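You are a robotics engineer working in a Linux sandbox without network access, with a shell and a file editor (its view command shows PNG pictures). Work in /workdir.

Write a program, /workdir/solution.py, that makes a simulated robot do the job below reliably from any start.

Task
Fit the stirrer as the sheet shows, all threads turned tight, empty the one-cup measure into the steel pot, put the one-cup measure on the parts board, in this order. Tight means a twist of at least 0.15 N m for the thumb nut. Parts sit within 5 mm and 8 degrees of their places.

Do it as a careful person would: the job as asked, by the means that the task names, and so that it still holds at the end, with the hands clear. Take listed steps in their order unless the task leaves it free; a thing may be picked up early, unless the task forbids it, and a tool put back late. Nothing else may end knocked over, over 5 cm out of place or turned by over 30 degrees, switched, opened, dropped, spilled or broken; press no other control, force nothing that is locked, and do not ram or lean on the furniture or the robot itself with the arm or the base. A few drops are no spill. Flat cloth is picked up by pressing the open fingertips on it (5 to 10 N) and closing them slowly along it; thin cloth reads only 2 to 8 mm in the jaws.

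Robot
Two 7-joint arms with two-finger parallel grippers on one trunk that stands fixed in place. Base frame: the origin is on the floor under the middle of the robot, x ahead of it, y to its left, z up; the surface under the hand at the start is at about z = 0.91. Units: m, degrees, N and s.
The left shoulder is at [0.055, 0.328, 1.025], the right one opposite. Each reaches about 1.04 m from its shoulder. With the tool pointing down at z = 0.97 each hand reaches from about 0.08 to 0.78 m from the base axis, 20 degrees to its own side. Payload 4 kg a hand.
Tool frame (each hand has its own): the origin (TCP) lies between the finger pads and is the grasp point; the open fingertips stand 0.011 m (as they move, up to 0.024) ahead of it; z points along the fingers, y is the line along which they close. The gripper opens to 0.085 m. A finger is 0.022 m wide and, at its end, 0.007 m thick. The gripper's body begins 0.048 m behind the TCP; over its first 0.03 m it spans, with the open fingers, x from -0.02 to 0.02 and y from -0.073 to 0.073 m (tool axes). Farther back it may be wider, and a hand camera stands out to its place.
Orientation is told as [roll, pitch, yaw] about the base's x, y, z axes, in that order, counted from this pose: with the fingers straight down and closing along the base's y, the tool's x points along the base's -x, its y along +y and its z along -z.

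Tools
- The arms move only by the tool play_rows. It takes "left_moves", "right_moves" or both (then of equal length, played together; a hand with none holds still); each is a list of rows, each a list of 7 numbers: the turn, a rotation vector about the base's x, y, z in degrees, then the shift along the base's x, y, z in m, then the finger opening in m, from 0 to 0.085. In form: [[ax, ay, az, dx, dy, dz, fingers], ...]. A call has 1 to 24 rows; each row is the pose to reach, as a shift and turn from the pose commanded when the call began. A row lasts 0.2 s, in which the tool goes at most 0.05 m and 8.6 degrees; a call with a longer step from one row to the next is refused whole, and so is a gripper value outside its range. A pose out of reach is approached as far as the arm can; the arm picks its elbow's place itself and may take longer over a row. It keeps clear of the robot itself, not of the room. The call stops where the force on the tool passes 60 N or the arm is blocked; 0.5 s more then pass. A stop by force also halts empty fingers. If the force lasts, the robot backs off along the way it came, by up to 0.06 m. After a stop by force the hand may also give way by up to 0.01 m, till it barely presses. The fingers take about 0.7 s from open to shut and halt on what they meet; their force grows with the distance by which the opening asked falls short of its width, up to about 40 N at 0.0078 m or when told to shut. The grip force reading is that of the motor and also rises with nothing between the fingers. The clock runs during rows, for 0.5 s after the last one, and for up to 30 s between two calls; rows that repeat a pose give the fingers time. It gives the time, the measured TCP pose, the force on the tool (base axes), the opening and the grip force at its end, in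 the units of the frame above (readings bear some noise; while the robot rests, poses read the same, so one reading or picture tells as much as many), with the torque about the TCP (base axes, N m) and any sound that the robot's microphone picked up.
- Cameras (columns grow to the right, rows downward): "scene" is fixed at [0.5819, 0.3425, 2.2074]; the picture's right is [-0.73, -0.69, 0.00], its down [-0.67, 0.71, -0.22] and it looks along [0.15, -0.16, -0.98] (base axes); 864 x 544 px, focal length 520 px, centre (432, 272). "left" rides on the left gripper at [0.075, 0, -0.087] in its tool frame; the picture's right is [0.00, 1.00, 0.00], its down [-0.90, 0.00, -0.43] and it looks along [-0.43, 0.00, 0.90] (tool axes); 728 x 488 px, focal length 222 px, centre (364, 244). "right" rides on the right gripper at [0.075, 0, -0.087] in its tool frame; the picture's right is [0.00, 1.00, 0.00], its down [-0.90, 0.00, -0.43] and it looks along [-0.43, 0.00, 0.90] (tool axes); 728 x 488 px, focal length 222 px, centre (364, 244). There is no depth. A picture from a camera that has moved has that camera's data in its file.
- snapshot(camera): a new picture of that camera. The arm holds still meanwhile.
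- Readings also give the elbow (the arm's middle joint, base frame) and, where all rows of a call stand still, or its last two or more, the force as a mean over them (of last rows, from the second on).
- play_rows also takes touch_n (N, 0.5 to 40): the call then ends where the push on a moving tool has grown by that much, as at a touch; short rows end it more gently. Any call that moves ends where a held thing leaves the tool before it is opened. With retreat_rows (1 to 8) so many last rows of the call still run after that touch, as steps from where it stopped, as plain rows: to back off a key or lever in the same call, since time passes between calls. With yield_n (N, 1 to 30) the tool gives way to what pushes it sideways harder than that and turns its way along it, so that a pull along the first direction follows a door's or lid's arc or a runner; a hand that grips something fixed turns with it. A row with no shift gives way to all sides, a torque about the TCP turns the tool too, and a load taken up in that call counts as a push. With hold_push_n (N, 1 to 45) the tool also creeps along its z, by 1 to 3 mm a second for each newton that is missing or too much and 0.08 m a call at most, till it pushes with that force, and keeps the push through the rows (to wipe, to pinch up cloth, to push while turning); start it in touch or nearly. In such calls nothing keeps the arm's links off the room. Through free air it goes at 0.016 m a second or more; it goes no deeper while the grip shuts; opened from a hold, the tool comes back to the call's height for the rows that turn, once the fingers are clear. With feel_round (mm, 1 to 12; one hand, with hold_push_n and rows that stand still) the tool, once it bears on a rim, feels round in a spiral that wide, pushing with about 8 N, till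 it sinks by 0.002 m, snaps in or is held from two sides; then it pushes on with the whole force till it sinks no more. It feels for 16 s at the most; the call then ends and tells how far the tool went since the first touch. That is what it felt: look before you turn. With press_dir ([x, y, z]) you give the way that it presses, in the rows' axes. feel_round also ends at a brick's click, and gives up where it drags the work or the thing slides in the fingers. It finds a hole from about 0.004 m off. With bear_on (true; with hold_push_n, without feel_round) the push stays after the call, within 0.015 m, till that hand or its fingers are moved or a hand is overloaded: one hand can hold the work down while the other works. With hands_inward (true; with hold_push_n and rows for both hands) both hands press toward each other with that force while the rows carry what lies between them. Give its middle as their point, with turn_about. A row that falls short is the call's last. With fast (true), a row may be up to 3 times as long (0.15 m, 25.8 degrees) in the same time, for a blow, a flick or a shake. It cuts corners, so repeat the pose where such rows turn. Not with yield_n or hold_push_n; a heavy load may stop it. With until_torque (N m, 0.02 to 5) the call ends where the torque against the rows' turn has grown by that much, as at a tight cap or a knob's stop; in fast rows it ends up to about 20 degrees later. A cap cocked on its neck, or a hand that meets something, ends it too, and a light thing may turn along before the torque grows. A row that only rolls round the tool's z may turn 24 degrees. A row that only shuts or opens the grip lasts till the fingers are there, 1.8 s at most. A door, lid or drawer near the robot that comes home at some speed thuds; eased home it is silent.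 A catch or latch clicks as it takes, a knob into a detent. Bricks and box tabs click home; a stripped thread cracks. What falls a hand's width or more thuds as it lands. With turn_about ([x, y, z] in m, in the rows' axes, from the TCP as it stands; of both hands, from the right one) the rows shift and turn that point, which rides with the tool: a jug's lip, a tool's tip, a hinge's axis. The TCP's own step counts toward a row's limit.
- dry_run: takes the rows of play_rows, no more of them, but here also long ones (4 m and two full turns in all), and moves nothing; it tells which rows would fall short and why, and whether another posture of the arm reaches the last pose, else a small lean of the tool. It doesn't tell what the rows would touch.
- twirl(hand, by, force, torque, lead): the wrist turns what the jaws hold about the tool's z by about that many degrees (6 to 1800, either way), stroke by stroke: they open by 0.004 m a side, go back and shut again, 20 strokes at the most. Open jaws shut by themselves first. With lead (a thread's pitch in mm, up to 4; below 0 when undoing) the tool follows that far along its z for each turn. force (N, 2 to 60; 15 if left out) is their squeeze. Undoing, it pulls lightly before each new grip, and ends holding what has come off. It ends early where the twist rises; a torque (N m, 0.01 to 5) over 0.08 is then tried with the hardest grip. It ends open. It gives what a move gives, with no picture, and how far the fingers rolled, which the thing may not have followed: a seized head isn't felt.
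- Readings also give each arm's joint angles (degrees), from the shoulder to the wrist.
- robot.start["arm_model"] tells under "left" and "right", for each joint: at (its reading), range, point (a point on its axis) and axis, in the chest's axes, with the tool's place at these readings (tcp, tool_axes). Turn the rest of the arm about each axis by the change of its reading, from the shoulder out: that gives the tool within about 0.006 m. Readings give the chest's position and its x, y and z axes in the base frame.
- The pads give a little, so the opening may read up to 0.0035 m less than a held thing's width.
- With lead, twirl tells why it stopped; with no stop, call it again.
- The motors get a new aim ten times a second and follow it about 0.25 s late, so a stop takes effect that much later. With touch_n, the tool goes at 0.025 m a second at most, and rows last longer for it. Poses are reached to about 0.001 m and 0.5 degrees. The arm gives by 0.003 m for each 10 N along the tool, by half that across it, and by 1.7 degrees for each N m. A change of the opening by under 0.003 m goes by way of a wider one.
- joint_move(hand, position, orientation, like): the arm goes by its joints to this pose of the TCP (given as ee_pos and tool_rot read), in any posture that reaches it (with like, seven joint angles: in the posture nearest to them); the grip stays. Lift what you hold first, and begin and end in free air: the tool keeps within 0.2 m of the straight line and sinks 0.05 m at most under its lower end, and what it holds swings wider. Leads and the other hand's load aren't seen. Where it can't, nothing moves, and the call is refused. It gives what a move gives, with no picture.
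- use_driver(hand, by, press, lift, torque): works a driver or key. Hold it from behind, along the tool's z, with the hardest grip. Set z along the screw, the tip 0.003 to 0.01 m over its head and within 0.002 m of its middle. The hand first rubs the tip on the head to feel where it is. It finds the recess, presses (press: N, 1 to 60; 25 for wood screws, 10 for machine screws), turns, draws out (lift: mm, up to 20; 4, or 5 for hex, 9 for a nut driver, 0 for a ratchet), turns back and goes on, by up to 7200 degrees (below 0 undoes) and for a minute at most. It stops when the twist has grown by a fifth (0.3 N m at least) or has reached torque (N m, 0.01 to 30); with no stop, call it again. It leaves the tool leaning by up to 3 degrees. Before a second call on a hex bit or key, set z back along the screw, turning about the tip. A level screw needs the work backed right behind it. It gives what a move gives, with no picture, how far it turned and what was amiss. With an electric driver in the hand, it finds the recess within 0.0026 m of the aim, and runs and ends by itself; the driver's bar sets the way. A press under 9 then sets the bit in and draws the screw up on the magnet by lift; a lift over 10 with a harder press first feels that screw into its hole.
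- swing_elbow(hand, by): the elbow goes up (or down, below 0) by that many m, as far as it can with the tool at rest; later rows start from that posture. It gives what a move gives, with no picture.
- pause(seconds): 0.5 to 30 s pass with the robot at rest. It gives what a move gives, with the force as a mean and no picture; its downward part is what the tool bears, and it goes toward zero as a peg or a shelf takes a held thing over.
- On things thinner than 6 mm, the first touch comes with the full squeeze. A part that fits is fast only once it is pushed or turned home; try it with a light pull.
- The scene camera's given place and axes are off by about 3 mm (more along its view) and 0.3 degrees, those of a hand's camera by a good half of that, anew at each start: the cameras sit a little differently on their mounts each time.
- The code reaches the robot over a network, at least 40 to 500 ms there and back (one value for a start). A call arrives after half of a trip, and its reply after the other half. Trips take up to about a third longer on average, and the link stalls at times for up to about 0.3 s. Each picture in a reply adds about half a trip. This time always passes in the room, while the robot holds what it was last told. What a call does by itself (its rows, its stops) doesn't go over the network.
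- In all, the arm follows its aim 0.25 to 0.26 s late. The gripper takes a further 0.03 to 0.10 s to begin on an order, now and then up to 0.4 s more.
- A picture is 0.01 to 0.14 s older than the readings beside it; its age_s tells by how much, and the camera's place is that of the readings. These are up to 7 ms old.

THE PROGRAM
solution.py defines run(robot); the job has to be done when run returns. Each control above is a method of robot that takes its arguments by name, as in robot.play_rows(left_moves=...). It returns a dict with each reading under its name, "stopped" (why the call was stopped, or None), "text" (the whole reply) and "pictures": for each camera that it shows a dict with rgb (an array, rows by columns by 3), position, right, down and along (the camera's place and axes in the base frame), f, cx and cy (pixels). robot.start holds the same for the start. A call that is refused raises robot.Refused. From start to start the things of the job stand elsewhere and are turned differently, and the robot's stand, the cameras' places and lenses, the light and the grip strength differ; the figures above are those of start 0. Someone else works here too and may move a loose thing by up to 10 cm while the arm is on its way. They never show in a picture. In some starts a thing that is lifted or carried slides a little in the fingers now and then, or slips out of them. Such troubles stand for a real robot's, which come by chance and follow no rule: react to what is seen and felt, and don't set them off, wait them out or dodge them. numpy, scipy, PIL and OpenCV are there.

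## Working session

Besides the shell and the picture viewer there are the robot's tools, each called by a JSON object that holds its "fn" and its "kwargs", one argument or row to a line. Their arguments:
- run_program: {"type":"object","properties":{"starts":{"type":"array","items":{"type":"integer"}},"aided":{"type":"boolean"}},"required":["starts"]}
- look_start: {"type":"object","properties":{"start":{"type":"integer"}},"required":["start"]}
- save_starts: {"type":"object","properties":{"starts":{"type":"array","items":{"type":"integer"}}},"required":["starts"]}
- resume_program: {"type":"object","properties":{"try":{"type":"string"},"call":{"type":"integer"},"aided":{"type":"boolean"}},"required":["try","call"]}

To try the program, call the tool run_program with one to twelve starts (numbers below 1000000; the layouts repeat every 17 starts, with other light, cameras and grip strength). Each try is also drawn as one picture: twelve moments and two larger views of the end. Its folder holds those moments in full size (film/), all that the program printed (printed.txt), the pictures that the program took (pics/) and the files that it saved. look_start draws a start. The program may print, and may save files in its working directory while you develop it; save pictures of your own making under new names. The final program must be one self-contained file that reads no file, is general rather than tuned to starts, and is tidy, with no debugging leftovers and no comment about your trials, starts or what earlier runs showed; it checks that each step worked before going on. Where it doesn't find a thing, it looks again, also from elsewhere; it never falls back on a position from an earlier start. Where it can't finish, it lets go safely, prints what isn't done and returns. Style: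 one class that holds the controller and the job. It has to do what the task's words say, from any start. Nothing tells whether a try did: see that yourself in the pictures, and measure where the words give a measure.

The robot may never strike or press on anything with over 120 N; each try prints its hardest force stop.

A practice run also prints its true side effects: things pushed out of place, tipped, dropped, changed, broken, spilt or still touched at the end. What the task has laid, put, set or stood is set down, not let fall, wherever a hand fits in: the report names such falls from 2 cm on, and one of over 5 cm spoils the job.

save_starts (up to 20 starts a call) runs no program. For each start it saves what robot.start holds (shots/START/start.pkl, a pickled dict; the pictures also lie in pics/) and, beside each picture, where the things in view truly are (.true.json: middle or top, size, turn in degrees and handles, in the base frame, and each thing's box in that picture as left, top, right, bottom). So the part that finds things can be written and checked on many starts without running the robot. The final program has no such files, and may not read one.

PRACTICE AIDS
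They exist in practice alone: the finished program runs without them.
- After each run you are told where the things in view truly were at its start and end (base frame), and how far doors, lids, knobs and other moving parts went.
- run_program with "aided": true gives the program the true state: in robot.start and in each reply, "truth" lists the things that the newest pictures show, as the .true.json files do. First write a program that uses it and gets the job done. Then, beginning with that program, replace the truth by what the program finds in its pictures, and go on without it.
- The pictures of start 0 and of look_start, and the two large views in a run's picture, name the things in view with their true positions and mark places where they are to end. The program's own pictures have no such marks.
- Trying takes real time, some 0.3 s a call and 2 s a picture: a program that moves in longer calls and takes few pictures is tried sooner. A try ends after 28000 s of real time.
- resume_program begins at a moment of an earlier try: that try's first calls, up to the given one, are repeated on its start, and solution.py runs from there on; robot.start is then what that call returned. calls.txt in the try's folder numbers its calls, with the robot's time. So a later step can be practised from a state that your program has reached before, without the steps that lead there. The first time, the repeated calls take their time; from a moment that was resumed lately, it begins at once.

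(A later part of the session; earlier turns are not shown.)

{"fn": "run_program", "kwargs": {
  "starts": [241,243,244,245,246,247,248,249],
  "aided": true
}}

```text
start 241: the program ran to its end; ended at 848 s after 331 calls; force stops 0; side effects: none; picture: runs/049_start241/film.png
truly, at the start (base frame, m): stirring paddle middle [0.512, -0.023, 0.992], turned -43.0 degrees; stirrer bridge middle [0.588, -0.218, 0.934], turned -88.0 degrees; crank arm middle [0.465, -0.163, 0.94], turned -80.0 degrees; milk thermometer middle [0.492, -0.315, 0.98], turned -88.0 degrees; thumb nut middle [0.484, -0.244, 0.926], turned -88.0 degrees; one-cup measure middle [0.497, 0.212, 0.936], turned 174.0 degrees; steel pot middle [0.811, 0.066, 1.0], turned -64.0 degrees; parts board top [0.516, -0.148, 0.918], turned -88.0 degrees; parts board middle [0.516, -0.148, 0.939], turned -88.0 degrees; kitchen scale tare button middle [0.674, 0.38, 0.929], slid to -0.0 (shut 0.0, open 0.002); cooker oven dial middle [0.39, 0.63, 0.833], turned to 0.0 degrees (shut 0.0, open 260.0); glass measuring jug middle [0.757, -0.323, 0.968], turned -78.0 degrees; top left drawer unit drawer middle [0.622, 0.222, 0.779], slid to 0.0 (shut 0.0, open 0.475); kitchen scale middle [0.76, 0.435, 0.919], turned -90.0 degrees
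truly, at the end (base frame, m): stirrer bridge middle [0.771, 0.15, 1.046], turned 27.0 degrees; crank arm middle [0.781, 0.13, 1.085], turned -63.0 degrees; milk thermometer middle [0.841, 0.187, 1.014], turned -42.0 degrees; thumb nut middle [0.77, 0.15, 1.079], turned -18.0 degrees; one-cup measure middle [0.505, -0.054, 0.944], turned 106.0 degrees; steel pot middle [0.811, 0.065, 1.0], turned -64.0 degrees; parts board top [0.516, -0.148, 0.918], turned -88.0 degrees; parts board middle [0.516, -0.148, 0.939], turned -88.0 degrees; milk bottle cap middle [0.849, -0.198, 1.158], turned -90.0 degrees; orange bottle cap middle [0.793, -0.727, 1.085], turned 178.0 degrees; glass milk bottle middle [0.849, -0.198, 1.036], turned -90.0 degrees; short whisk middle [0.87, -0.072, 0.937], turned 2.0 degrees; small milk bottle middle [0.793, -0.727, 1.0], turned 178.0 degrees; orange bottle cap middle [0.84, -0.666, 1.085], turned -128.0 degrees; glass measuring jug middle [0.757, -0.323, 0.968], turned -78.0 degrees
truly, parts that move: kitchen scale tare button slides from 0 (shut) to 2 (open) mm: -0 at the start, -0 to -0 on the way, -0 at the end; cooker oven dial turns from 0 (shut) to 260 (open) degrees: 0 at the start, 0 to 0 on the way, 0 at the end; top left drawer unit drawer slides from 0 (shut) to 475 (open) mm: 0 at the start, 0 to 0 on the way, 0 at the end; dial turns from 0 (shut) to 355 (open) degrees: 0 at the start, 0 to 0 on the way, 0 at the end
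Trouble: the paddle did not reach the pot's floor.
Trouble: the paddle did not reach the pot's floor.
Trouble: the crank left the fingers.
solution.py:1138: RuntimeWarning: invalid value encountered in arccos
  s.log(' #%d'%s.n,who,h[0] if h=='right' else '','t%.0f'%o['t'],p,'az%.1f tl%.1f'%(azimuth_of(R),np.degrees(np.arccos(-R[2,2]))),'F',o[h+'_ft_force'],'T',o[h+'_wrist_torque'][2],'w',o[h+'_gripper_width'],*(['J',np.round(o[h+'_joint angles']).astype(int)] if 'cup' in who or name=='joint_move' else []),*[e.replace("(left hand): ","").replace("the force on the tool changed by as much as was asked; the commanded pose now lies on the row's line, as far along as the tool got","TOUCH").replace("the torque grew by the amount asked; the commanded pose is now the measured one","TORQUE")[:260] for e in extra])
Done.

start 243: the program ran to its end; ended at 729 s after 300 calls; force stops 0; side effects: none; picture: runs/049_start243/film.png
truly, at the start (base frame, m): stirring paddle middle [0.469, 0.163, 0.992], turned -41.0 degrees; stirrer bridge middle [0.551, -0.029, 0.934], turned -86.0 degrees; crank arm middle [0.426, 0.022, 0.94], turned -78.0 degrees; milk thermometer middle [0.459, -0.13, 0.98], turned -86.0 degrees; thumb nut middle [0.448, -0.059, 0.926], turned -86.0 degrees; one-cup measure middle [0.456, 0.379, 0.936], turned -165.0 degrees; steel pot middle [0.761, 0.216, 1.0], turned -64.0 degrees; parts board top [0.477, 0.038, 0.918], turned -86.0 degrees; parts board middle [0.477, 0.038, 0.939], turned -86.0 degrees; glass measuring jug middle [0.707, -0.173, 0.968], turned -78.0 degrees; black pot trivet middle [0.72, 0.3, 0.919], turned -90.0 degrees; top left drawer unit drawer middle [0.572, 0.372, 0.779], slid to 0.0 (shut 0.0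, open 0.475); short wooden spoon middle [0.71, 0.462, 0.918], turned 0.0 degrees; orange bottle cap middle [0.743, -0.577, 1.085], turned 178.0 degrees
truly, at the end (base frame, m): stirrer bridge middle [0.723, 0.298, 1.046], turned 26.0 degrees; crank arm middle [0.734, 0.278, 1.085], turned -61.0 degrees; milk thermometer middle [0.795, 0.333, 1.014], turned -36.0 degrees; thumb nut middle [0.722, 0.298, 1.079], turned 5.0 degrees; one-cup measure middle [0.457, 0.113, 0.944], turned 110.0 degrees; steel pot middle [0.762, 0.215, 1.0], turned -64.0 degrees; parts board top [0.477, 0.037, 0.918], turned -86.0 degrees; parts board middle [0.477, 0.037, 0.939], turned -86.0 degrees; orange bottle cap middle [0.743, -0.577, 1.085], turned 178.0 degrees; lid middle [0.703, -0.835, 1.141], turned -152.0 degrees; cream carton middle [0.703, -0.835, 1.026], turned -152.0 degrees; small milk bottle middle [0.743, -0.577, 1.0], turned 178.0 degrees; orange bottle cap middle [0.79, -0.516, 1.085], turned -128.0 degrees; short whisk middle [0.82, 0.078, 0.937], turned 2.0 degrees; milk bottle cap middle [0.799, -0.048, 1.158], turned -90.0 degrees; glass milk bottle middle [0.799, -0.048, 1.036], turned -90.0 degrees
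truly, parts that move: top left drawer unit drawer slides from 0 (shut) to 475 (open) mm: 0 at the start, 0 to 0 on the way, 0 at the end; dial turns from 0 (shut) to 355 (open) degrees: 0 at the start, 0 to 0 on the way, 0 at the end; kitchen scale tare button slides from 0 (shut) to 2 (open) mm: -0 at the start, -0 to -0 on the way, -0 at the end; cooker oven dial turns from 0 (shut) to 260 (open) degrees: 0 at the start, 0 to 0 on the way, 0 at the end
Trouble: the cup does not stand on the board.
Done.

start 244: the program ran to its end; ended at 921 s after 504 calls; force stops 0; side effects: none; picture: runs/049_start244/film.png
truly, at the start (base frame, m): stirring paddle middle [0.47, 0.031, 0.992], turned -42.0 degrees; stirrer bridge middle [0.549, -0.163, 0.934], turned -87.0 degrees; crank arm middle [0.424, -0.109, 0.94], turned -79.0 degrees; milk thermometer middle [0.454, -0.262, 0.98], turned -87.0 degrees; thumb nut middle [0.445, -0.19, 0.926], turned -87.0 degrees; one-cup measure middle [0.459, 0.221, 0.936], turned -5.0 degrees; steel pot middle [0.761, 0.166, 1.0], turned -64.0 degrees; parts board top [0.475, -0.094, 0.918], turned -87.0 degrees; parts board middle [0.475, -0.094, 0.939], turned -87.0 degrees; kitchen scale tare button middle [0.624, 0.48, 0.929], slid to -0.0 (shut 0.0, open 0.002); glass measuring jug middle [0.707, -0.223, 0.968], turned -78.0 degrees; top left drawer unit drawer middle [0.572, 0.322, 0.779], slid to 0.0 (shut 0.0, open 0.475); black pot trivet middle [0.72, 0.25, 0.919], turned -90.0 degrees; short wooden spoon middle [0.71, 0.412, 0.918], turned 0.0 degrees; kitchen scale middle [0.71, 0.535, 0.919], turned -90.0 degrees
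truly, at the end (base frame, m): stirring paddle middle [0.719, 0.245, 1.007], turned -86.0 degrees; stirrer bridge middle [0.72, 0.246, 1.046], turned 26.0 degrees; crank arm middle [0.722, 0.222, 1.085], turned -83.0 degrees; milk thermometer middle [0.472, -0.22, 0.98], turned 61.0 degrees; thumb nut middle [0.719, 0.245, 1.079], turned -29.0 degrees; one-cup measure middle [0.459, 0.221, 0.936], turned -5.0 degrees; steel pot middle [0.762, 0.166, 1.0], turned -64.0 degrees; parts board top [0.475, -0.094, 0.918], turned -87.0 degrees; parts board middle [0.475, -0.094, 0.939], turned -87.0 degrees; glass measuring jug middle [0.707, -0.223, 0.968], turned -78.0 degrees; orange bottle cap middle [0.743, -0.627, 1.085], turned 178.0 degrees; small milk bottle middle [0.743, -0.627, 1.0], turned 178.0 degrees; lid middle [0.703, -0.885, 1.141], turned -152.0 degrees; orange bottle cap middle [0.79, -0.566, 1.085], turned -128.0 degrees; milk bottle cap middle [0.799, -0.098, 1.158], turned -90.0 degrees; glass milk bottle middle [0.799, -0.098, 1.036], turned -90.0 degrees
truly, parts that move: kitchen scale tare button slides from 0 (shut) to 2 (open) mm: -0 at the start, -0 to -0 on the way, -0 at the end; top left drawer unit drawer slides from 0 (shut) to 475 (open) mm: 0 at the start, 0 to 0 on the way, 0 at the end; dial turns from 0 (shut) to 355 (open) degrees: 0 at the start, 0 to 0 on the way, 0 at the end
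Trouble: the thermometer does not go into its place.
Trouble: the thermometer does not go into its place.
Trouble: the thermometer does not go into its place.
Trouble: the thermometer does not go into its place.
Not done: put the thermometer in; empty the measure into the pot; put the measure on the parts board.

start 245: the program ran to its end; ended at 657 s after 273 calls; force stops 0; side effects: none; picture: runs/049_start245/film.png
truly, at the start (base frame, m): stirring paddle middle [0.403, 0.083, 0.992], turned -45.0 degrees; stirrer bridge middle [0.473, -0.114, 0.934], turned -90.0 degrees; crank arm middle [0.351, -0.055, 0.94], turned -82.0 degrees; milk thermometer middle [0.374, -0.209, 0.98], turned -90.0 degrees; thumb nut middle [0.368, -0.137, 0.926], turned -90.0 degrees; one-cup measure middle [0.404, 0.341, 0.936], turned 68.0 degrees; steel pot middle [0.711, 0.116, 1.0], turned -64.0 degrees; parts board top [0.403, -0.042, 0.918], turned -90.0 degrees; kitchen scale tare button middle [0.574, 0.43, 0.929], slid to -0.0 (shut 0.0, open 0.002); glass measuring jug middle [0.657, -0.273, 0.968], turned -78.0 degrees; parts board middle [0.403, -0.042, 0.939], turned -90.0 degrees; short wooden spoon middle [0.66, 0.362, 0.918], turned 0.0 degrees; kitchen scale middle [0.66, 0.485, 0.919], turned -90.0 degrees; black pot trivet middle [0.67, 0.2, 0.919], turned -90.0 degrees; top left drawer unit drawer middle [0.522, 0.272, 0.779], slid to 0.0 (shut 0.0, open 0.475); milk bottle cap middle [0.749, -0.148, 1.158], turned -90.0 degrees
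truly, at the end (base frame, m): stirring paddle middle [0.671, 0.199, 1.007], turned -63.0 degrees; stirrer bridge middle [0.672, 0.199, 1.046], turned 26.0 degrees; crank arm middle [0.681, 0.179, 1.085], turned -65.0 degrees; milk thermometer middle [0.745, 0.234, 1.014], turned -48.0 degrees; thumb nut middle [0.671, 0.199, 1.079], turned -13.0 degrees; one-cup measure middle [0.392, 0.035, 0.944], turned 105.0 degrees; steel pot middle [0.712, 0.115, 1.0], turned -64.0 degrees; parts board top [0.403, -0.042, 0.918], turned -90.0 degrees; parts board middle [0.403, -0.042, 0.939], turned -90.0 degrees; orange bottle cap middle [0.693, -0.677, 1.085], turned 178.0 degrees; orange bottle cap middle [0.74, -0.616, 1.085], turned -128.0 degrees; small milk bottle middle [0.693, -0.677, 1.0], turned 178.0 degrees; small milk bottle middle [0.74, -0.616, 1.0], turned -128.0 degrees; lid middle [0.653, -0.935, 1.141], turned -152.0 degrees; cream carton middle [0.653, -0.935, 1.026], turned -152.0 degrees; short whisk middle [0.77, -0.022, 0.937], turned 2.0 degrees
truly, parts that move: kitchen scale tare button slides from 0 (shut) to 2 (open) mm: -0 at the start, -0 to -0 on the way, -0 at the end; top left drawer unit drawer slides from 0 (shut) to 475 (open) mm: 0 at the start, 0 to 0 on the way, 0 at the end; dial turns from 0 (shut) to 355 (open) degrees: 0 at the start, 0 to 0 on the way, 0 at the end; cooker oven dial turns from 0 (shut) to 260 (open) degrees: 0 at the start, 0 to 0 on the way, 0 at the end
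Done.

start 246: the program ran to its end; ended at 781 s after 334 calls; force stops 0; side effects: none; picture: runs/049_start246/film.png
truly, at the start (base frame, m): stirring paddle middle [0.452, -0.109, 0.992], turned -44.0 degrees; stirrer bridge middle [0.525, -0.305, 0.934], turned -89.0 degrees; crank arm middle [0.403, -0.248, 0.94], turned -81.0 degrees; milk thermometer middle [0.428, -0.401, 0.98], turned -89.0 degrees; thumb nut middle [0.421, -0.329, 0.926], turned -89.0 degrees; one-cup measure middle [0.469, 0.145, 0.936], turned 15.0 degrees; steel pot middle [0.761, 0.016, 1.0], turned -64.0 degrees; parts board top [0.454, -0.234, 0.918], turned -89.0 degrees; parts board middle [0.454, -0.234, 0.939], turned -89.0 degrees; kitchen scale tare button middle [0.624, 0.33, 0.929], slid to -0.0 (shut 0.0, open 0.002); glass measuring jug middle [0.707, -0.373, 0.968], turned -78.0 degrees; cooker oven dial middle [0.34, 0.58, 0.833], turned to 0.0 degrees (shut 0.0, open 260.0); kitchen scale middle [0.71, 0.385, 0.919], turned -90.0 degrees; short wooden spoon middle [0.71, 0.262, 0.918], turned 0.0 degrees; top left drawer unit drawer middle [0.572, 0.172, 0.779], slid to 0.0 (shut 0.0, open 0.475); milk bottle cap middle [0.799, -0.248, 1.158], turned -90.0 degrees
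truly, at the end (base frame, m): stirring paddle middle [0.721, 0.101, 1.007], turned -61.0 degrees; stirrer bridge middle [0.722, 0.101, 1.046], turned 28.0 degrees; crank arm middle [0.732, 0.08, 1.085], turned -62.0 degrees; milk thermometer middle [0.794, 0.139, 1.014], turned -53.0 degrees; thumb nut middle [0.721, 0.101, 1.079], turned -19.0 degrees; one-cup measure middle [0.456, -0.143, 0.944], turned 106.0 degrees; steel pot middle [0.761, 0.015, 1.0], turned -64.0 degrees; parts board top [0.454, -0.234, 0.918], turned -89.0 degrees; parts board middle [0.454, -0.234, 0.939], turned -89.0 degrees; orange bottle cap middle [0.743, -0.777, 1.085], turned 178.0 degrees; milk bottle cap middle [0.799, -0.248, 1.158], turned -90.0 degrees; orange bottle cap middle [0.79, -0.716, 1.085], turned -128.0 degrees; glass milk bottle middle [0.799, -0.248, 1.036], turned -90.0 degrees; small milk bottle middle [0.743, -0.777, 1.0], turned 178.0 degrees; short whisk middle [0.82, -0.122, 0.937], turned 2.0 degrees; glass measuring jug middle [0.707, -0.373, 0.968], turned -78.0 degrees
truly, parts that move: kitchen scale tare button slides from 0 (shut) to 2 (open) mm: -0 at the start, -0 to -0 on the way, -0 at the end; cooker oven dial turns from 0 (shut) to 260 (open) degrees: 0 at the start, 0 to 0 on the way, 0 at the end; top left drawer unit drawer slides from 0 (shut) to 475 (open) mm: 0 at the start, 0 to 0 on the way, 0 at the end; dial turns from 0 (shut) to 355 (open) degrees: 0 at the start, 0 to 0 on the way, 0 at the end
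Trouble: the crank left the fingers.
Done.

start 247: the program ran to its end; ended at 635 s after 268 calls; force stops 0; side effects: none; picture: runs/049_start247/film.png
truly, at the start (base frame, m): stirring paddle middle [0.465, 0.077, 0.992], turned -42.0 degrees; stirrer bridge middle [0.545, -0.116, 0.934], turned -87.0 degrees; crank arm middle [0.421, -0.064, 0.94], turned -79.0 degrees; milk thermometer middle [0.451, -0.216, 0.98], turned -87.0 degrees; thumb nut middle [0.441, -0.145, 0.926], turned -87.0 degrees; one-cup measure middle [0.481, 0.32, 0.936], turned -128.0 degrees; steel pot middle [0.761, 0.166, 1.0], turned -64.0 degrees; parts board top [0.472, -0.048, 0.918], turned -87.0 degrees; kitchen scale tare button middle [0.624, 0.48, 0.929], slid to -0.0 (shut 0.0, open 0.002); parts board middle [0.472, -0.048, 0.939], turned -87.0 degrees; glass measuring jug middle [0.707, -0.223, 0.968], turned -78.0 degrees; top left drawer unit drawer middle [0.572, 0.322, 0.779], slid to 0.0 (shut 0.0, open 0.475); black pot trivet middle [0.72, 0.25, 0.919], turned -90.0 degrees; short wooden spoon middle [0.71, 0.412, 0.918], turned 0.0 degrees; kitchen scale middle [0.71, 0.535, 0.919], turned -90.0 degrees
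truly, at the end (base frame, m): stirring paddle middle [0.722, 0.251, 1.007], turned -62.0 degrees; stirrer bridge middle [0.723, 0.252, 1.046], turned 26.0 degrees; crank arm middle [0.733, 0.231, 1.085], turned -63.0 degrees; milk thermometer middle [0.795, 0.287, 1.014], turned -39.0 degrees; thumb nut middle [0.722, 0.251, 1.079], turned -12.0 degrees; one-cup measure middle [0.452, 0.045, 0.944], turned 108.0 degrees; steel pot middle [0.762, 0.165, 1.0], turned -64.0 degrees; parts board top [0.472, -0.048, 0.918], turned -87.0 degrees; parts board middle [0.472, -0.048, 0.939], turned -87.0 degrees; orange bottle cap middle [0.743, -0.627, 1.085], turned 178.0 degrees; lid middle [0.703, -0.885, 1.141], turned -152.0 degrees; small milk bottle middle [0.743, -0.627, 1.0], turned 178.0 degrees; orange bottle cap middle [0.79, -0.566, 1.085], turned -128.0 degrees; milk bottle cap middle [0.799, -0.098, 1.158], turned -90.0 degrees; cream carton middle [0.703, -0.885, 1.026], turned -152.0 degrees; short whisk middle [0.82, 0.028, 0.937], turned 2.0 degrees
truly, parts that move: kitchen scale tare button slides from 0 (shut) to 2 (open) mm: -0 at the start, -0 to -0 on the way, -0 at the end; top left drawer unit drawer slides from 0 (shut) to 475 (open) mm: 0 at the start, 0 to 0 on the way, 0 at the end; dial turns from 0 (shut) to 355 (open) degrees: 0 at the start, 0 to 0 on the way, 0 at the end
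Done.

start 248: the program ran to its end; ended at 639 s after 274 calls; force stops 0; side effects: none; picture: runs/049_start248/film.png
truly, at the start (base frame, m): stirring paddle middle [0.459, 0.025, 0.992], turned -44.0 degrees; stirrer bridge middle [0.531, -0.172, 0.934], turned -89.0 degrees; crank arm middle [0.408, -0.114, 0.94], turned -81.0 degrees; milk thermometer middle [0.433, -0.267, 0.98], turned -89.0 degrees; thumb nut middle [0.426, -0.196, 0.926], turned -89.0 degrees; one-cup measure middle [0.437, 0.307, 0.936], turned 25.0 degrees; steel pot middle [0.761, 0.116, 1.0], turned -64.0 degrees; parts board top [0.46, -0.1, 0.918], turned -89.0 degrees; parts board middle [0.46, -0.1, 0.939], turned -89.0 degrees; kitchen scale tare button middle [0.624, 0.43, 0.929], slid to -0.0 (shut 0.0, open 0.002); glass measuring jug middle [0.707, -0.273, 0.968], turned -78.0 degrees; top left drawer unit drawer middle [0.572, 0.272, 0.779], slid to 0.0 (shut 0.0, open 0.475); short wooden spoon middle [0.71, 0.362, 0.918], turned 0.0 degrees; kitchen scale middle [0.71, 0.485, 0.919], turned -90.0 degrees; black pot trivet middle [0.72, 0.2, 0.919], turned -90.0 degrees
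truly, at the end (base frame, m): stirring paddle middle [0.722, 0.201, 1.007], turned -62.0 degrees; stirrer bridge middle [0.723, 0.2, 1.046], turned 26.0 degrees; crank arm middle [0.733, 0.18, 1.085], turned -64.0 degrees; milk thermometer middle [0.794, 0.236, 1.014], turned -44.0 degrees; thumb nut middle [0.722, 0.201, 1.079], turned -15.0 degrees; one-cup measure middle [0.45, -0.006, 0.944], turned 105.0 degrees; steel pot middle [0.762, 0.115, 1.0], turned -64.0 degrees; parts board top [0.46, -0.1, 0.918], turned -89.0 degrees; parts board middle [0.46, -0.1, 0.939], turned -89.0 degrees; orange bottle cap middle [0.743, -0.677, 1.085], turned 178.0 degrees; small milk bottle middle [0.743, -0.677, 1.0], turned 178.0 degrees; orange bottle cap middle [0.79, -0.616, 1.085], turned -128.0 degrees; milk bottle cap middle [0.799, -0.148, 1.158], turned -90.0 degrees; lid middle [0.703, -0.935, 1.141], turned -152.0 degrees; glass milk bottle middle [0.799, -0.148, 1.036], turned -90.0 degrees; short whisk middle [0.82, -0.022, 0.937], turned 2.0 degrees
truly, parts that move: kitchen scale tare button slides from 0 (shut) to 2 (open) mm: -0 at the start, -0 to -0 on the way, -0 at the end; top left drawer unit drawer slides from 0 (shut) to 475 (open) mm: 0 at the start, 0 to 0 on the way, 0 at the end; dial turns from 0 (shut) to 355 (open) degrees: 0 at the start, 0 to 0 on the way, 0 at the end; cooker oven dial turns from 0 (shut) to 260 (open) degrees: 0 at the start, 0 to 0 on the way, 0 at the end
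Done.

start 249: the program ran to its end; ended at 331 s after 172 calls; force stops 0; side effects: none; picture: runs/049_start249/film.png
truly, at the start (base frame, m): stirring paddle middle [0.524, 0.161, 0.992], turned -43.0 degrees; stirrer bridge middle [0.6, -0.034, 0.934], turned -88.0 degrees; crank arm middle [0.476, 0.022, 0.94], turned -80.0 degrees; milk thermometer middle [0.504, -0.131, 0.98], turned -88.0 degrees; thumb nut middle [0.495, -0.06, 0.926], turned -88.0 degrees; one-cup measure middle [0.524, 0.437, 0.936], turned 112.0 degrees; steel pot middle [0.811, 0.216, 1.0], turned -64.0 degrees; parts board top [0.528, 0.036, 0.918], turned -88.0 degrees; parts board middle [0.528, 0.036, 0.939], turned -88.0 degrees; top left drawer unit drawer middle [0.622, 0.372, 0.779], slid to 0.0 (shut 0.0, open 0.475); glass measuring jug middle [0.757, -0.173, 0.968], turned -78.0 degrees; black pot trivet middle [0.77, 0.3, 0.919], turned -90.0 degrees
truly, at the end (base frame, m): stirring paddle middle [0.771, 0.294, 1.007], turned -61.0 degrees; stirrer bridge middle [0.771, 0.294, 1.046], turned 26.0 degrees; crank arm middle [0.785, 0.27, 1.08], turned -62.0 degrees; milk thermometer middle [0.504, -0.131, 0.98], turned -88.0 degrees; one-cup measure middle [0.524, 0.437, 0.936], turned 112.0 degrees; steel pot middle [0.811, 0.216, 1.0], turned -64.0 degrees; parts board top [0.528, 0.036, 0.918], turned -88.0 degrees; open sugar bag middle [0.955, 0.17, 0.979], turned -82.0 degrees; short wooden spoon middle [0.76, 0.462, 0.918], turned 0.0 degrees; short whisk middle [0.87, 0.078, 0.937], turned 2.0 degrees; dial middle [0.945, 0.5, 0.958], turned to 0.0 degrees (shut 0.0, open 355.0); milk bottle cap middle [0.849, -0.048, 1.158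], turned -90.0 degrees; kitchen timer middle [0.945, 0.5, 0.927], turned -90.0 degrees; kitchen scale middle [0.76, 0.585, 0.919], turned -90.0 degrees; glass milk bottle middle [0.849, -0.048, 1.036], turned -90.0 degrees; purple dye cap middle [1.102, 0.257, 0.979], turned -80.0 degrees
truly, parts that move: top left drawer unit drawer slides from 0 (shut) to 475 (open) mm: 0 at the start, 0 to 0 on the way, 0 at the end; dial turns from 0 (shut) to 355 (open) degrees: 0 at the start, 0 to 0 on the way, 0 at the end; kitchen scale tare button slides from 0 (shut) to 2 (open) mm: -0 at the start, -0 to -0 on the way, -0 at the end
Trouble: the bridge left the fingers.
Trouble: the nut left the fingers.
Trouble: the fingers did not close properly on the nut.
Trouble: the fingers did not close properly on the nut.
Trouble: the fingers did not close properly on the nut.
Trouble: the fingers did not close properly on the nut.
Trouble: the fingers did not close properly on the nut.
Not done: run the nut down; set the crank square on the shaft; tighten the nut; centre the stirrer; put the thermometer in; empty the measure into the pot; put the measure on the parts board.
```

```bash
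cd /workdir/dev; wc -l job.py; sed -n 1,420p job.py
```

```text
1114 job.py
"""Fits a pot stirrer, empties a measuring cup into the pot and puts the cup on the parts board.

The left arm does the work and the right one lends its camera. Things are found by matching their
outlines in the pictures, are measured again in the fingers and are set down by touch.
A pose is a place and a matrix of axes in the base frame; lengths are in m, angles in degrees.
"""
from contextlib import suppress

import cv2
import numpy as np
from scipy.spatial.transform import Rotation


def vec(*values):
    return np.array(values, float)


def length(v):
    return float(np.linalg.norm(v))


def turn(rotvec):
    return Rotation.from_rotvec(np.array(rotvec, float), degrees=True).as_matrix()


def turn_of(matrix):
    return Rotation.from_matrix(matrix).as_rotvec(degrees=True)


def yaw(angle):
    return turn([0, 0, angle])


def heading(angle):
    return yaw(angle)[:, 0]


def bearing(v):
    return float(np.degrees(np.arctan2(v[1], v[0])))


def wrap(angle, period=360.0):
    return (angle + period / 2) % period - period / 2


def at_height(place, z):
    return vec(place[0], place[1], z)


def lean(azimuth, tilt):
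    """Tool axes with the fingers leaning by tilt toward azimuth and the camera on top."""
    return yaw(azimuth) @ turn([0, 180 - tilt, 0]) @ yaw(180)


def azimuth_of(tool):
    return wrap(bearing(tool[:, 1]) + 90)


# An outline has one row a point: place, counter-clockwise tangent, shade of the inside, depth of the side below.
DARK, BRIGHT, ANY = 1, -1, 0


def ring(radius, z=0.0, shade=ANY, depth=0.0, n=36, gap=0.0):
    a = np.radians(np.linspace(gap, 360 - gap, 2 * n + 1)[1::2])
    cos, sin, one = np.cos(a), np.sin(a), np.ones(n)
    return np.c_[radius * cos, radius * sin, z * one, -sin, cos, 0 * one, shade * one, depth * one]


def line(a, b, shade=ANY, depth=0.0, n=10):
    a, b = vec(*a), vec(*b)
    return np.c_[np.linspace(a, b, n), np.tile([*(b - a) / length(b - a), shade, depth], (n, 1))]


def sides(a, b, *more):
    """The line from a to b and its mirror image about the x axis."""
    return np.r_[line(a, b, *more), line(vec(1, -1, 1) * b, vec(1, -1, 1) * a, *more)]


def placed(outline, place, axes):
    return np.c_[outline[:, :3] @ axes.T + place, outline[:, 3:6] @ axes.T, outline[:, 6:]]


def repeated(outline, times):
    return np.concatenate([placed(outline, np.zeros(3), yaw(360 * k / times)) for k in range(times)])


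def hexagon(across, z=0.0):
    return repeated(line([across / 2, -across / 6, z], [across / 2, across / 6, z], n=3), 6)


UP, DOWNWARD = vec(0, 0, 1), [0, 0, -1]
OPEN = 0.085
FINGERS_DOWN = np.diag([-1.0, 1.0, -1.0])
SHOULDER, WRIST_TO_TCP, LONGEST, SHORTEST = vec(0.055, 0.328, 1.025), 0.3095, 0.705, 0.30
# Poses and joint angles: where the left arm starts its work from, and where the right one keeps out of the way.
LEFT_HOME, LEFT_POSTURE = (vec(0.5, 0.2, 1.22), lean(-5, 30)), [9, 4, 0, 78, 0, 68, 0]
RIGHT_PARK, RIGHT_POSTURE = (vec(0.42, -0.64, 1.18), lean(-15, 45)), [20, 4, 0, 90, 0, 50, 0]

# A hand camera in its tool frame: its place, and its right, down and along as columns.
MOUNT_AT = vec(0.075, 0, -0.0874)
MOUNT_AXES = np.array([[0, -0.90276, -0.43016], [1, 0, 0], [0, -0.43016, 0.90276]])
# Edges of one half of the open gripper as its camera sees them (tool frame, from and to).
GRIPPER_EDGES = 1e-3 * np.array([
    [11.05, -47.88, 6.81, 11.08, -42.20, 6.70], [8.99, -40.66, 6.21, -9.02, -42.66, 10.54],
    [-11.04, -42.75, 8.31, -11.01, -42.63, -25.04], [19.38, -29.13, -49.72, 19.37, -19.97, -60.38],
    [17.40, -13.04, -53.12, 17.37, -7.29, -53.11], [16.91, -6.22, -53.03, 16.96, -1.75, -54.27],
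    [13.47, -68.55, -67.46, 13.43, -71.66, -43.46], [19.60, -26.61, -70.00, 19.94, -36.78, -58.01],
    [6.21, -67.10, -32.76, 6.20, -61.87, -30.83]])

# Heights of the work: the counter and board, and the pot with the stirrer's parts seated.
COUNTER = 0.91
BOARD_TOP = COUNTER + 0.008
POT_FLOOR, RIM, BRIDGE_TOP, SHAFT_TOP = COUNTER + vec(0.023, 0.136, 0.146, 0.152)
CRANK_TOP, STUD_TOP, NUT_TOP, DIAL_TOP = COUNTER + vec(0.161, 0.171, 0.177, 0.166)
# Lengths of the parts: the crank from hole to knob, the bridge between its holes, the thermometer, the cup.
CRANK_ARM, HOLE_SPACING, STEM, CUP_RADIUS, CUP_HEIGHT = 0.0455, 0.08, 0.123, 0.0388, 0.052
# The cup is held by its handle and may swing down between the fingers by about these angles.
CUP_PLAY = {"sink": 0.002, "sags": range(-24, 29, 4)}
# The crank turns by this much either way on the shaft's hexagon.
CRANK_PLAY = 10.5

# For each thing: its outline, the turn after which that looks the same (0: any), how high its origin stands.
SHAPES = {
    "pot": (ring(0.1045, n=72), 0, RIM - COUNTER),
    "pot handle": (sides([0.16, -0.01, -0.01], [0.28, -0.01, 0.012], ANY, 0, 16), 360, RIM - COUNTER),
    "board": (repeated(np.r_[line([-0.19, -0.105, 0], [0.19, -0.105, 0], n=20),
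                             line([0.2, -0.09, 0], [0.2, 0.09, 0], n=12)], 2), 180, BOARD_TOP - COUNTER),
    "paddle": (repeated(np.r_[sides([0.018, -0.002, 0.01], [0.082, -0.002, 0.01], BRIGHT, 0.01, 7),
                              line([0.087, -0.0005, 0.01], [0.087, 0.0005, 0.01], BRIGHT, n=2)], 4), 90, 0.0),
    "shaft": (np.r_[ring(0.0062, n=16), ring(0.0043, 0.003, DARK, n=16), ring(0.0022, 0.019, BRIGHT, n=16)],
              0, SHAFT_TOP - COUNTER),
    "bridge": (repeated(np.r_[line([-0.105, -0.0169, 0], [0.105, -0.0169, 0], DARK, 0.01, 22),
                              line([0.1174, -0.009, 0], [0.1174, 0.009, 0], DARK, n=5)], 2), 180, 0.026),
    "crank": (np.r_[sides([-0.0515, -0.0116, 0], [-0.0175, -0.0102, 0], ANY, 0.006, 10), ring(0.0113, 0.031, n=20),
                    placed(hexagon(0.0089), vec(-CRANK_ARM, 0, 0), np.eye(3))], 360, 0.008),
    "fallen crank": (None, 360, 0.012),
    "nut": (ring(0.0125, shade=DARK, depth=0.014), 0, 0.016),
    "stud": (ring(0.0022, shade=BRIGHT, n=16), 0, STUD_TOP - COUNTER),
    "thermometer": (np.r_[ring(0.0182, n=36), ring(0.0015, 0.0, DARK, n=12)], 0, STEM),
    "cup": (np.r_[ring(CUP_RADIUS, n=40, gap=25), sides([0.05, -0.0074, -0.002], [0.11, -0.0093, -0.002], ANY, 0, 10),
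                  line([0.126, -0.002, -0.002], [0.126, 0.002, -0.002], n=3)], 360, CUP_HEIGHT),
}
# For each grip: the point aimed at (thing's frame), how far that lies ahead of the TCP, opening before, width held.
GRIPS = {
    "paddle": (vec(0, 0, 0.102), 0.0, 0.05, 0.0125),
    "bridge": (vec(0, 0, 0.009), 0.0, 0.06, 0.034),
    "crank": (vec(0, 0, 0.030), 0.0078, 0.045, 0.0225),
    "fallen crank": (vec(0.009, 0, 0.004), 0.0135, 0.045, 0.0225),
    "nut": (vec(0, 0, 0.006), 0.0093, 0.045, 0.0255),
    "thermometer": (vec(0, 0, -0.003), 0.0112, 0.06, 0.038),
    "cup": (vec(0.068, 0, 0), 0.0, 0.045, 0.018),
}
# The height at which each part comes to rest in the pot.
SEATS = {"paddle": POT_FLOOR, "bridge": BRIDGE_TOP, "crank": CRANK_TOP, "nut": NUT_TOP + 0.006, "thermometer": DIAL_TOP}


class StirrerJob:
    def __init__(self, robot):
        self.robot = robot
        self.now = robot.start
        self.opening = {"left": OPEN, "right": OPEN}
        self.mount = {hand: (MOUNT_AT, MOUNT_AXES) for hand in self.opening}
        self.held = None  # name, place and axes in the tool frame
        self.lost = None  # of what has left the fingers: its name, the tool's place and axes, and its angle then
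        self.taken_at = None  # the tool's pose at the last grip outside the pot
        self.retries = 0  # of the present step
        self.cup = vec(0.48, 0.28, 0)  # the middle of where the cup is looked for
        self.front = 0.0  # where the counter begins ahead of the robot
        self.pot = self.handle = self.board = self.shaft = self.hex = self.hole = None

    # ---------------------------------------------------------------- arms

    def call(self, name, **args):
        reply = getattr(self.robot, name)(**args)
        if "left_ee_pos" in reply:
            self.now = reply
        return reply

    def pose(self, hand="left"):
        axes = Rotation.from_euler("xyz", self.now[hand + "_tool_rot"], degrees=True).as_matrix() @ FINGERS_DOWN
        return vec(*self.now[hand + "_ee_pos"]), axes

    def follow(self, poses, hand="left", **options):
        """Plays poses (place, axes and, if it changes, the opening), one a row. Tells why it stopped, if it did."""
        place, axes = self.pose(hand)
        for first in range(0, len(poses), 24):
            rows = []
            for pose in poses[first:first + 24]:
                self.opening[hand] = pose[2] if len(pose) > 2 else self.opening[hand]
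                rows.append([float(v) for v in (*turn_of(pose[1] @ axes.T), *(pose[0] - place), self.opening[hand])])
            stopped = self.call("play_rows", **{hand + "_moves": rows}, **options)["stopped"]
            if self.held and self.now["left_gripper_width"] < GRIPS[self.held[0]][3] / 2:
                (name, _, turned), (place, axes), self.held = self.held, self.pose(), None
                self.lost = name, place, axes, bearing(axes @ turned[:, 0])
                raise RuntimeError(f"the {name} left the fingers")
            if stopped:
                return stopped
            place, axes = pose[:2]
        return None

    @staticmethod
    def path(start, end, step=0.035, swing=7.0):
        """Eased poses from start to end; the hand never swings round through pointing at the robot."""
        around = azimuth_of(end[1]) - azimuth_of(start[1])
        spin = turn_of(yaw(-around) @ end[1] @ start[1].T)
        n = int(np.ceil(max(length(end[0] - start[0]) / step, length(spin + around * UP) / swing, 1)))
        speed = np.ones(n) if n < 3 else np.r_[0.35, 0.7, np.ones(n - 2), 0.7, 0.35]
        return [(start[0] + k * (end[0] - start[0]), yaw(k * around) @ turn(k * spin) @ start[1])
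                for k in np.cumsum(speed) / speed.sum()]

    def move(self, *stops, hand="left", step=0.035):
        """Goes through free air by way of these poses."""
        poses = [self.pose(hand)]
        for stop in stops:
            poses += self.path(poses[-1], stop, step)
        if hand == "left":
            limit = max(LONGEST + 0.01, self.stretch(*poses[0]), self.stretch(*poses[-1]))
            poses = [self.within(limit, *pose) for pose in poses]
        stopped = self.follow(poses[1:] + poses[-1:], hand)
        if stopped or length(self.pose(hand)[0] - stops[-1][0]) > 0.01:
            raise RuntimeError(f"the {hand} hand did not get where it should ({stopped or 'out of reach'})")

    def travel(self, place, axes, over=COUNTER + 0.25):
        """Goes up, across at that height or more, and down."""
        here, tool = self.pose()
        up, down = at_height(here, max(here[2], over)), at_height(place, max(place[2], over))
        self.move((up, tool), (down, axes), (place, axes), step=0.025 if self.held else 0.04)

    def settle(self, place, axes, point=np.zeros(3)):
        """Brings a point that rides with the tool exactly to where this pose has it, each time from above."""
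        self.move((place, axes))
        for gain in (0.7, 0.6, 0.5, 0.5):
            here, tool = self.pose()
            miss = place + axes @ point - here - tool @ point
            if length(miss[:2]) < 0.0005 and abs(miss[2]) < 0.0015:
                break
            self.follow([(here + gain * miss + 0.003 * UP, tool)] * 2 + [(here + gain * miss, tool)] * 3)

    def lower(self, depth, force=3.0, step=0.001):
        """Goes straight down by depth at the most. Tells whether it touched something."""
        here, tool = self.pose()
        drops = np.linspace(0, depth, int(np.ceil(depth / step)) + 1)[1:]
        return bool(self.follow([(here - drop * UP, tool) for drop in drops], touch_n=force))

    def rise(self, by):
        here, tool = self.pose()
        limit = max(LONGEST + 0.01, self.stretch(here, tool))
        self.move(self.within(limit, here + by * UP, tool), step=0.015)

    def press(self, force):
        self.follow([self.pose()] * 8, hold_push_n=force, press_dir=DOWNWARD)

    def fingers(self, opening):
        if opening:
            self.held = None
        self.follow([(*self.pose(), opening)])
        return self.now["left_gripper_width"]

    def change_posture(self, hand, place, axes, like):
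        angles = Rotation.from_matrix(axes @ FINGERS_DOWN).as_euler("xyz", degrees=True)
        self.call("joint_move", hand=hand, position=place.tolist(), orientation=angles.tolist(), like=like)

    @staticmethod
    def stretch(place, axes):
        return length(place - WRIST_TO_TCP * axes[:, 2] - SHOULDER)

    @staticmethod
    def within(limit, place, axes):
        """A pose, drawn toward the shoulder where it would stretch the left arm beyond this limit."""
        wrist = place - WRIST_TO_TCP * axes[:, 2] - SHOULDER
        share = np.sqrt(max(limit ** 2 - wrist[2] ** 2, 0)) / length(wrist[:2])
        return place - max(1 - share, 0) * at_height(wrist, 0), axes

    def tilt_for(self, place, azimuth, least=40):
        """The steepest lean of the tool with which the left arm reaches this place."""
        return next((tilt for tilt in range(least, 60, 2) if self.stretch(place, lean(azimuth, tilt)) < LONGEST), 60)

    @staticmethod
    def outward(place):
        return bearing(place - SHOULDER)

    # ---------------------------------------------------------------- pictures

    def view(self, picture, camera):
        axes = Rotation.from_matrix(np.stack([picture["right"], picture["down"], picture["along"]], 1)).as_matrix()
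        view = {"at": vec(*picture["position"]), "axes": axes, "f": picture["f"],
                "centre": vec(picture["cx"], picture["cy"]), "rgb": np.asarray(picture["rgb"], np.float32)[..., :3]}
        view["free"] = np.ones(view["rgb"].shape[:2], np.uint8)
        if camera in self.mount:
            tool = Rotation.from_matrix(axes @ MOUNT_AXES.T).as_matrix()
            tcp = view["at"] - tool @ MOUNT_AT
            view.update(tcp=tcp, tool=tool, at=tcp + tool @ self.mount[camera][0], axes=tool @ self.mount[camera][1])
            self.hide_gripper(view, self.now[camera + "_gripper_width"])
        return view

    def hide_gripper(self, view, width):
        def box(x, ys, zs):
            return [(a, b, c) for a in (-x, x) for b in ys for c in zs]

        tip = np.interp(width, [0.025, 0.04, 0.06, 0.078, 0.085], [0.025, 0.023, 0.0195, 0.0145, 0.012])
        pad = width / 2 - 0.0005
        for part in (box(0.0115, (pad, pad + 0.009), (tip, tip - 0.04)) + box(0.0115, (pad + 0.016,), (tip - 0.028,)),
                     box(0.018, (pad + 0.003, pad + 0.021), (tip - 0.045, tip - 0.05))
                     + box(0.021, (0.016, 0.043 + 0.4 * width), (-0.07,)),
                     box(0.021, (0, 0.03), (-0.052, -0.08))):
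            for side in (1, -1):
                corners = self.project(view, view["tcp"] + np.array(part) * [1, side, 1] @ view["tool"].T)
                cv2.fillConvexPoly(view["free"], cv2.convexHull(np.round(corners).astype(np.int32)), 0)

    def look(self, camera="left"):
        return self.view(self.call("snapshot", camera=camera)["pictures"][camera], camera)

    @staticmethod
    def project(view, points):
        local = (points - view["at"]) @ view["axes"]
        return local[..., :2] / np.maximum(local[..., 2:], 1e-3) * view["f"] + view["centre"] - 0.5

    def sample(self, view, points):
        """The picture's colours at a grid of points, and which of them are in plain view."""
        at = self.project(view, points).astype(np.float32)
        return (cv2.remap(view["rgb"], at, None, cv2.INTER_LINEAR, borderMode=cv2.BORDER_REPLICATE),
                cv2.remap(view["free"], at, None, cv2.INTER_NEAREST))

    @staticmethod
    def grid(centre, cells, cell):
        x, y = np.meshgrid(*2 * [cell * np.arange(-cells, cells + 1)], indexing="ij")
        return centre + np.dstack([x, y, 0 * x])

    def edge_field(self, view, points):
        """Over a level grid: the edges' direction (doubled, and toward the bright side), and what is in view."""
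        rgb, free = self.sample(view, points)
        light = cv2.GaussianBlur(np.log(rgb + 25), None, 1.0)
        dx, dy = np.gradient(light, axis=(0, 1))
        power = (dx * dx + dy * dy).mean(2) + 0.02 ** 2
        field = [(dx * dx - dy * dy).mean(2) / power, (2 * dx * dy).mean(2) / power,
                 dx.mean(2) / np.sqrt(power), dy.mean(2) / np.sqrt(power), 0 * power + 1]
        return np.dstack(field).astype(np.float32) * cv2.erode(free, np.ones((3, 3)))[..., None]

    def search(self, view, name, around, reach, near=None):
        """The few places within reach, and angles (any, or near one), where an outline matches best: match, place, angle."""
        outline, period, _ = SHAPES[name]
        size = np.linalg.norm(outline[:, :2], axis=1).max()
        cell = max(1.1 * length(view["at"] - around) / view["f"], size / 100)
        cells, margin = int(reach / cell) + 1, int(size / cell) + 2
        levels, level_of = np.unique(np.round(outline[:, 2] / 0.005) * 0.005, return_inverse=True)
        fields = [self.edge_field(view, self.grid(around + z * UP, cells + margin, cell)) for z in levels]
        best, best_angle = np.full((2, 2 * cells + 1, 2 * cells + 1), -1.0)
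        span = (0, period) if near is None else (near - 10, near + 10)
        for angle in np.arange(*span, np.degrees(2 * cell / size)) if period else [0.0]:
            points, total = placed(outline, np.zeros(3), yaw(angle)), 0
            for (x, y, _, ty, tx, _, shade, _), level in zip(points, level_of):
                nx, ny = tx, -ty
                match = [0, 0, shade * nx, shade * ny, 0] if shade else [nx * nx - ny * ny, 2 * nx * ny, 0, 0, 0]
                i, j = margin + round(x / cell), margin + round(y / cell)
                total += cv2.transform(fields[level][i:i + 2 * cells + 1, j:j + 2 * cells + 1], vec(match, [0, 0, 0, 0, 1]))
            score = total[..., 0] / np.maximum(np.sqrt(total[..., 1] * len(points)), 0.5 * len(points))
            best, best_angle = np.maximum(best, score), np.where(score > best, angle, best_angle)
        best[around[0] + cell * np.arange(-cells, cells + 1) < self.front] = -1
        peaks = np.argwhere(best == cv2.dilate(best, np.ones((9, 9))))
        return [(best[i, j], around + cell * vec(i - cells, j - cells, 0), float(best_angle[i, j]))
                for i, j in peaks[np.argsort(-best[tuple(peaks.T)])[:6]]]

    def edges_near(self, view, outline, reach):
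        """For each point of an outline, the strongest step of the picture across it within reach pixels."""
        at = self.project(view, outline[:, :3])
        along = self.project(view, outline[:, :3] + 1e-4 * outline[:, 3:6]) - at
        along /= np.linalg.norm(along, axis=1, keepdims=True) + 1e-12
        normal = np.c_[-along[:, 1], along[:, 0]]
        s = np.arange(-reach - 1.0, reach + 1.01, 0.25)
        across = at[:, None] + s[:, None] * normal[:, None]
        profile = sum(cv2.remap(view["rgb"], (across + k * along[:, None]).astype(np.float32), None, cv2.INTER_CUBIC,
                                borderMode=cv2.BORDER_REPLICATE) for k in (-1, 0, 1)) / 3
        rise, shade = profile[:, 6:] - profile[:, :-6], outline[:, 6:7]
        rise = np.where(shade == ANY, np.sqrt((rise ** 2).mean(2)), rise.mean(2) * shade)
        k, i = rise[:, 1:-1].argmax(1) + 1, np.arange(len(at))
        a, b, c = rise[i, k - 1], rise[i, k], rise[i, k + 1]
        offset = s[k + 3] + 0.25 * np.clip(0.5 * (a - c) / np.minimum(a - 2 * b + c, -1e-9), -1, 1)
        free = cv2.remap(view["free"], at[None].astype(np.float32), None, cv2.INTER_NEAREST)[0] > 0
        return at + offset[:, None] * normal, normal, np.where((b >= a) & (b >= c) & (b > 0), b, 0.0), free

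    def fit(self, view, outline, place, axes, shift, spin, reaches=(5, 3, 2, 1.5), strong=15.0):
        """Shifts and turns an outline, by about that much along and about each axis, till it lies on the edges seen.

        Gives its pose and the share of its visible points that met an edge."""
        points = placed(outline, place, axes)
        facing = (np.cross(points[:, 3:6], axes[:, 2]) * (view["at"] - points[:, :3])).sum(1) > 0
        outline = outline - np.outer(facing * outline[:, 7], np.eye(8)[2])

        def pose(x):
            return place + x[:3] * shift, turn(x[3:6] * spin) @ axes

        def miss(x):
            at = self.project(view, placed(outline, *pose(x))[:, :3])
            return ((at - target) * normal).sum(1) + 0.2 * x[6] * outline[:, 6]

        x = np.zeros(7)
        for reach in reaches:
            target, normal, strength, free = self.edges_near(view, placed(outline, *pose(x)), reach)
            for _ in range(4):
                r = miss(x)
                slope = np.stack([miss(x + 1e-3 * e) - r for e in np.eye(7)], 1) / 1e-3
                weight = 4 * free * np.clip(strength / strong, 0, 1) ** 2 / (1 + (4 * r / reach) ** 2)
                x = x - np.linalg.solve(slope.T * weight @ slope + np.eye(7), slope.T * weight @ r + x)
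        met = free & (abs(miss(x)) < 0.8) & (strength > strong / 3)
        return *pose(x), met.sum() / max(free.sum(), 0.3 * len(free))

    def calibrate(self, hand):
        """Finds how a camera sits on its mount from the outline of the open gripper, before another background if need be."""
        half = np.concatenate([line(e[:3] - MOUNT_AT, e[3:] - MOUNT_AT, BRIGHT) for e in GRIPPER_EDGES])
        outline = np.r_[half, half * [1, -1, 1, -1, 1, -1, 1, 1]]
        (here, tool), fits = self.pose(hand), []
        for aside in (0.0, -0.08, 0.08):
            if aside:
                self.move((here + vec(0, aside, 0), tool), hand=hand)
            view = self.look(hand)
            view.update(at=np.zeros(3), axes=MOUNT_AXES, free=np.ones_like(view["free"]))
            fits += [self.fit(view, outline, guess, np.eye(3), 0.002, 0.15, (12, 8, 4, 2, 1.5), 25.0)
                     for guess in 0.003 * np.r_[np.zeros((1, 3)), np.eye(3), -np.eye(3)]]
            place, axes, share = max(fits, key=lambda fitted: fitted[2])
            self.note("mount", -axes.T @ place * 1e3, axes, 0, share)
```

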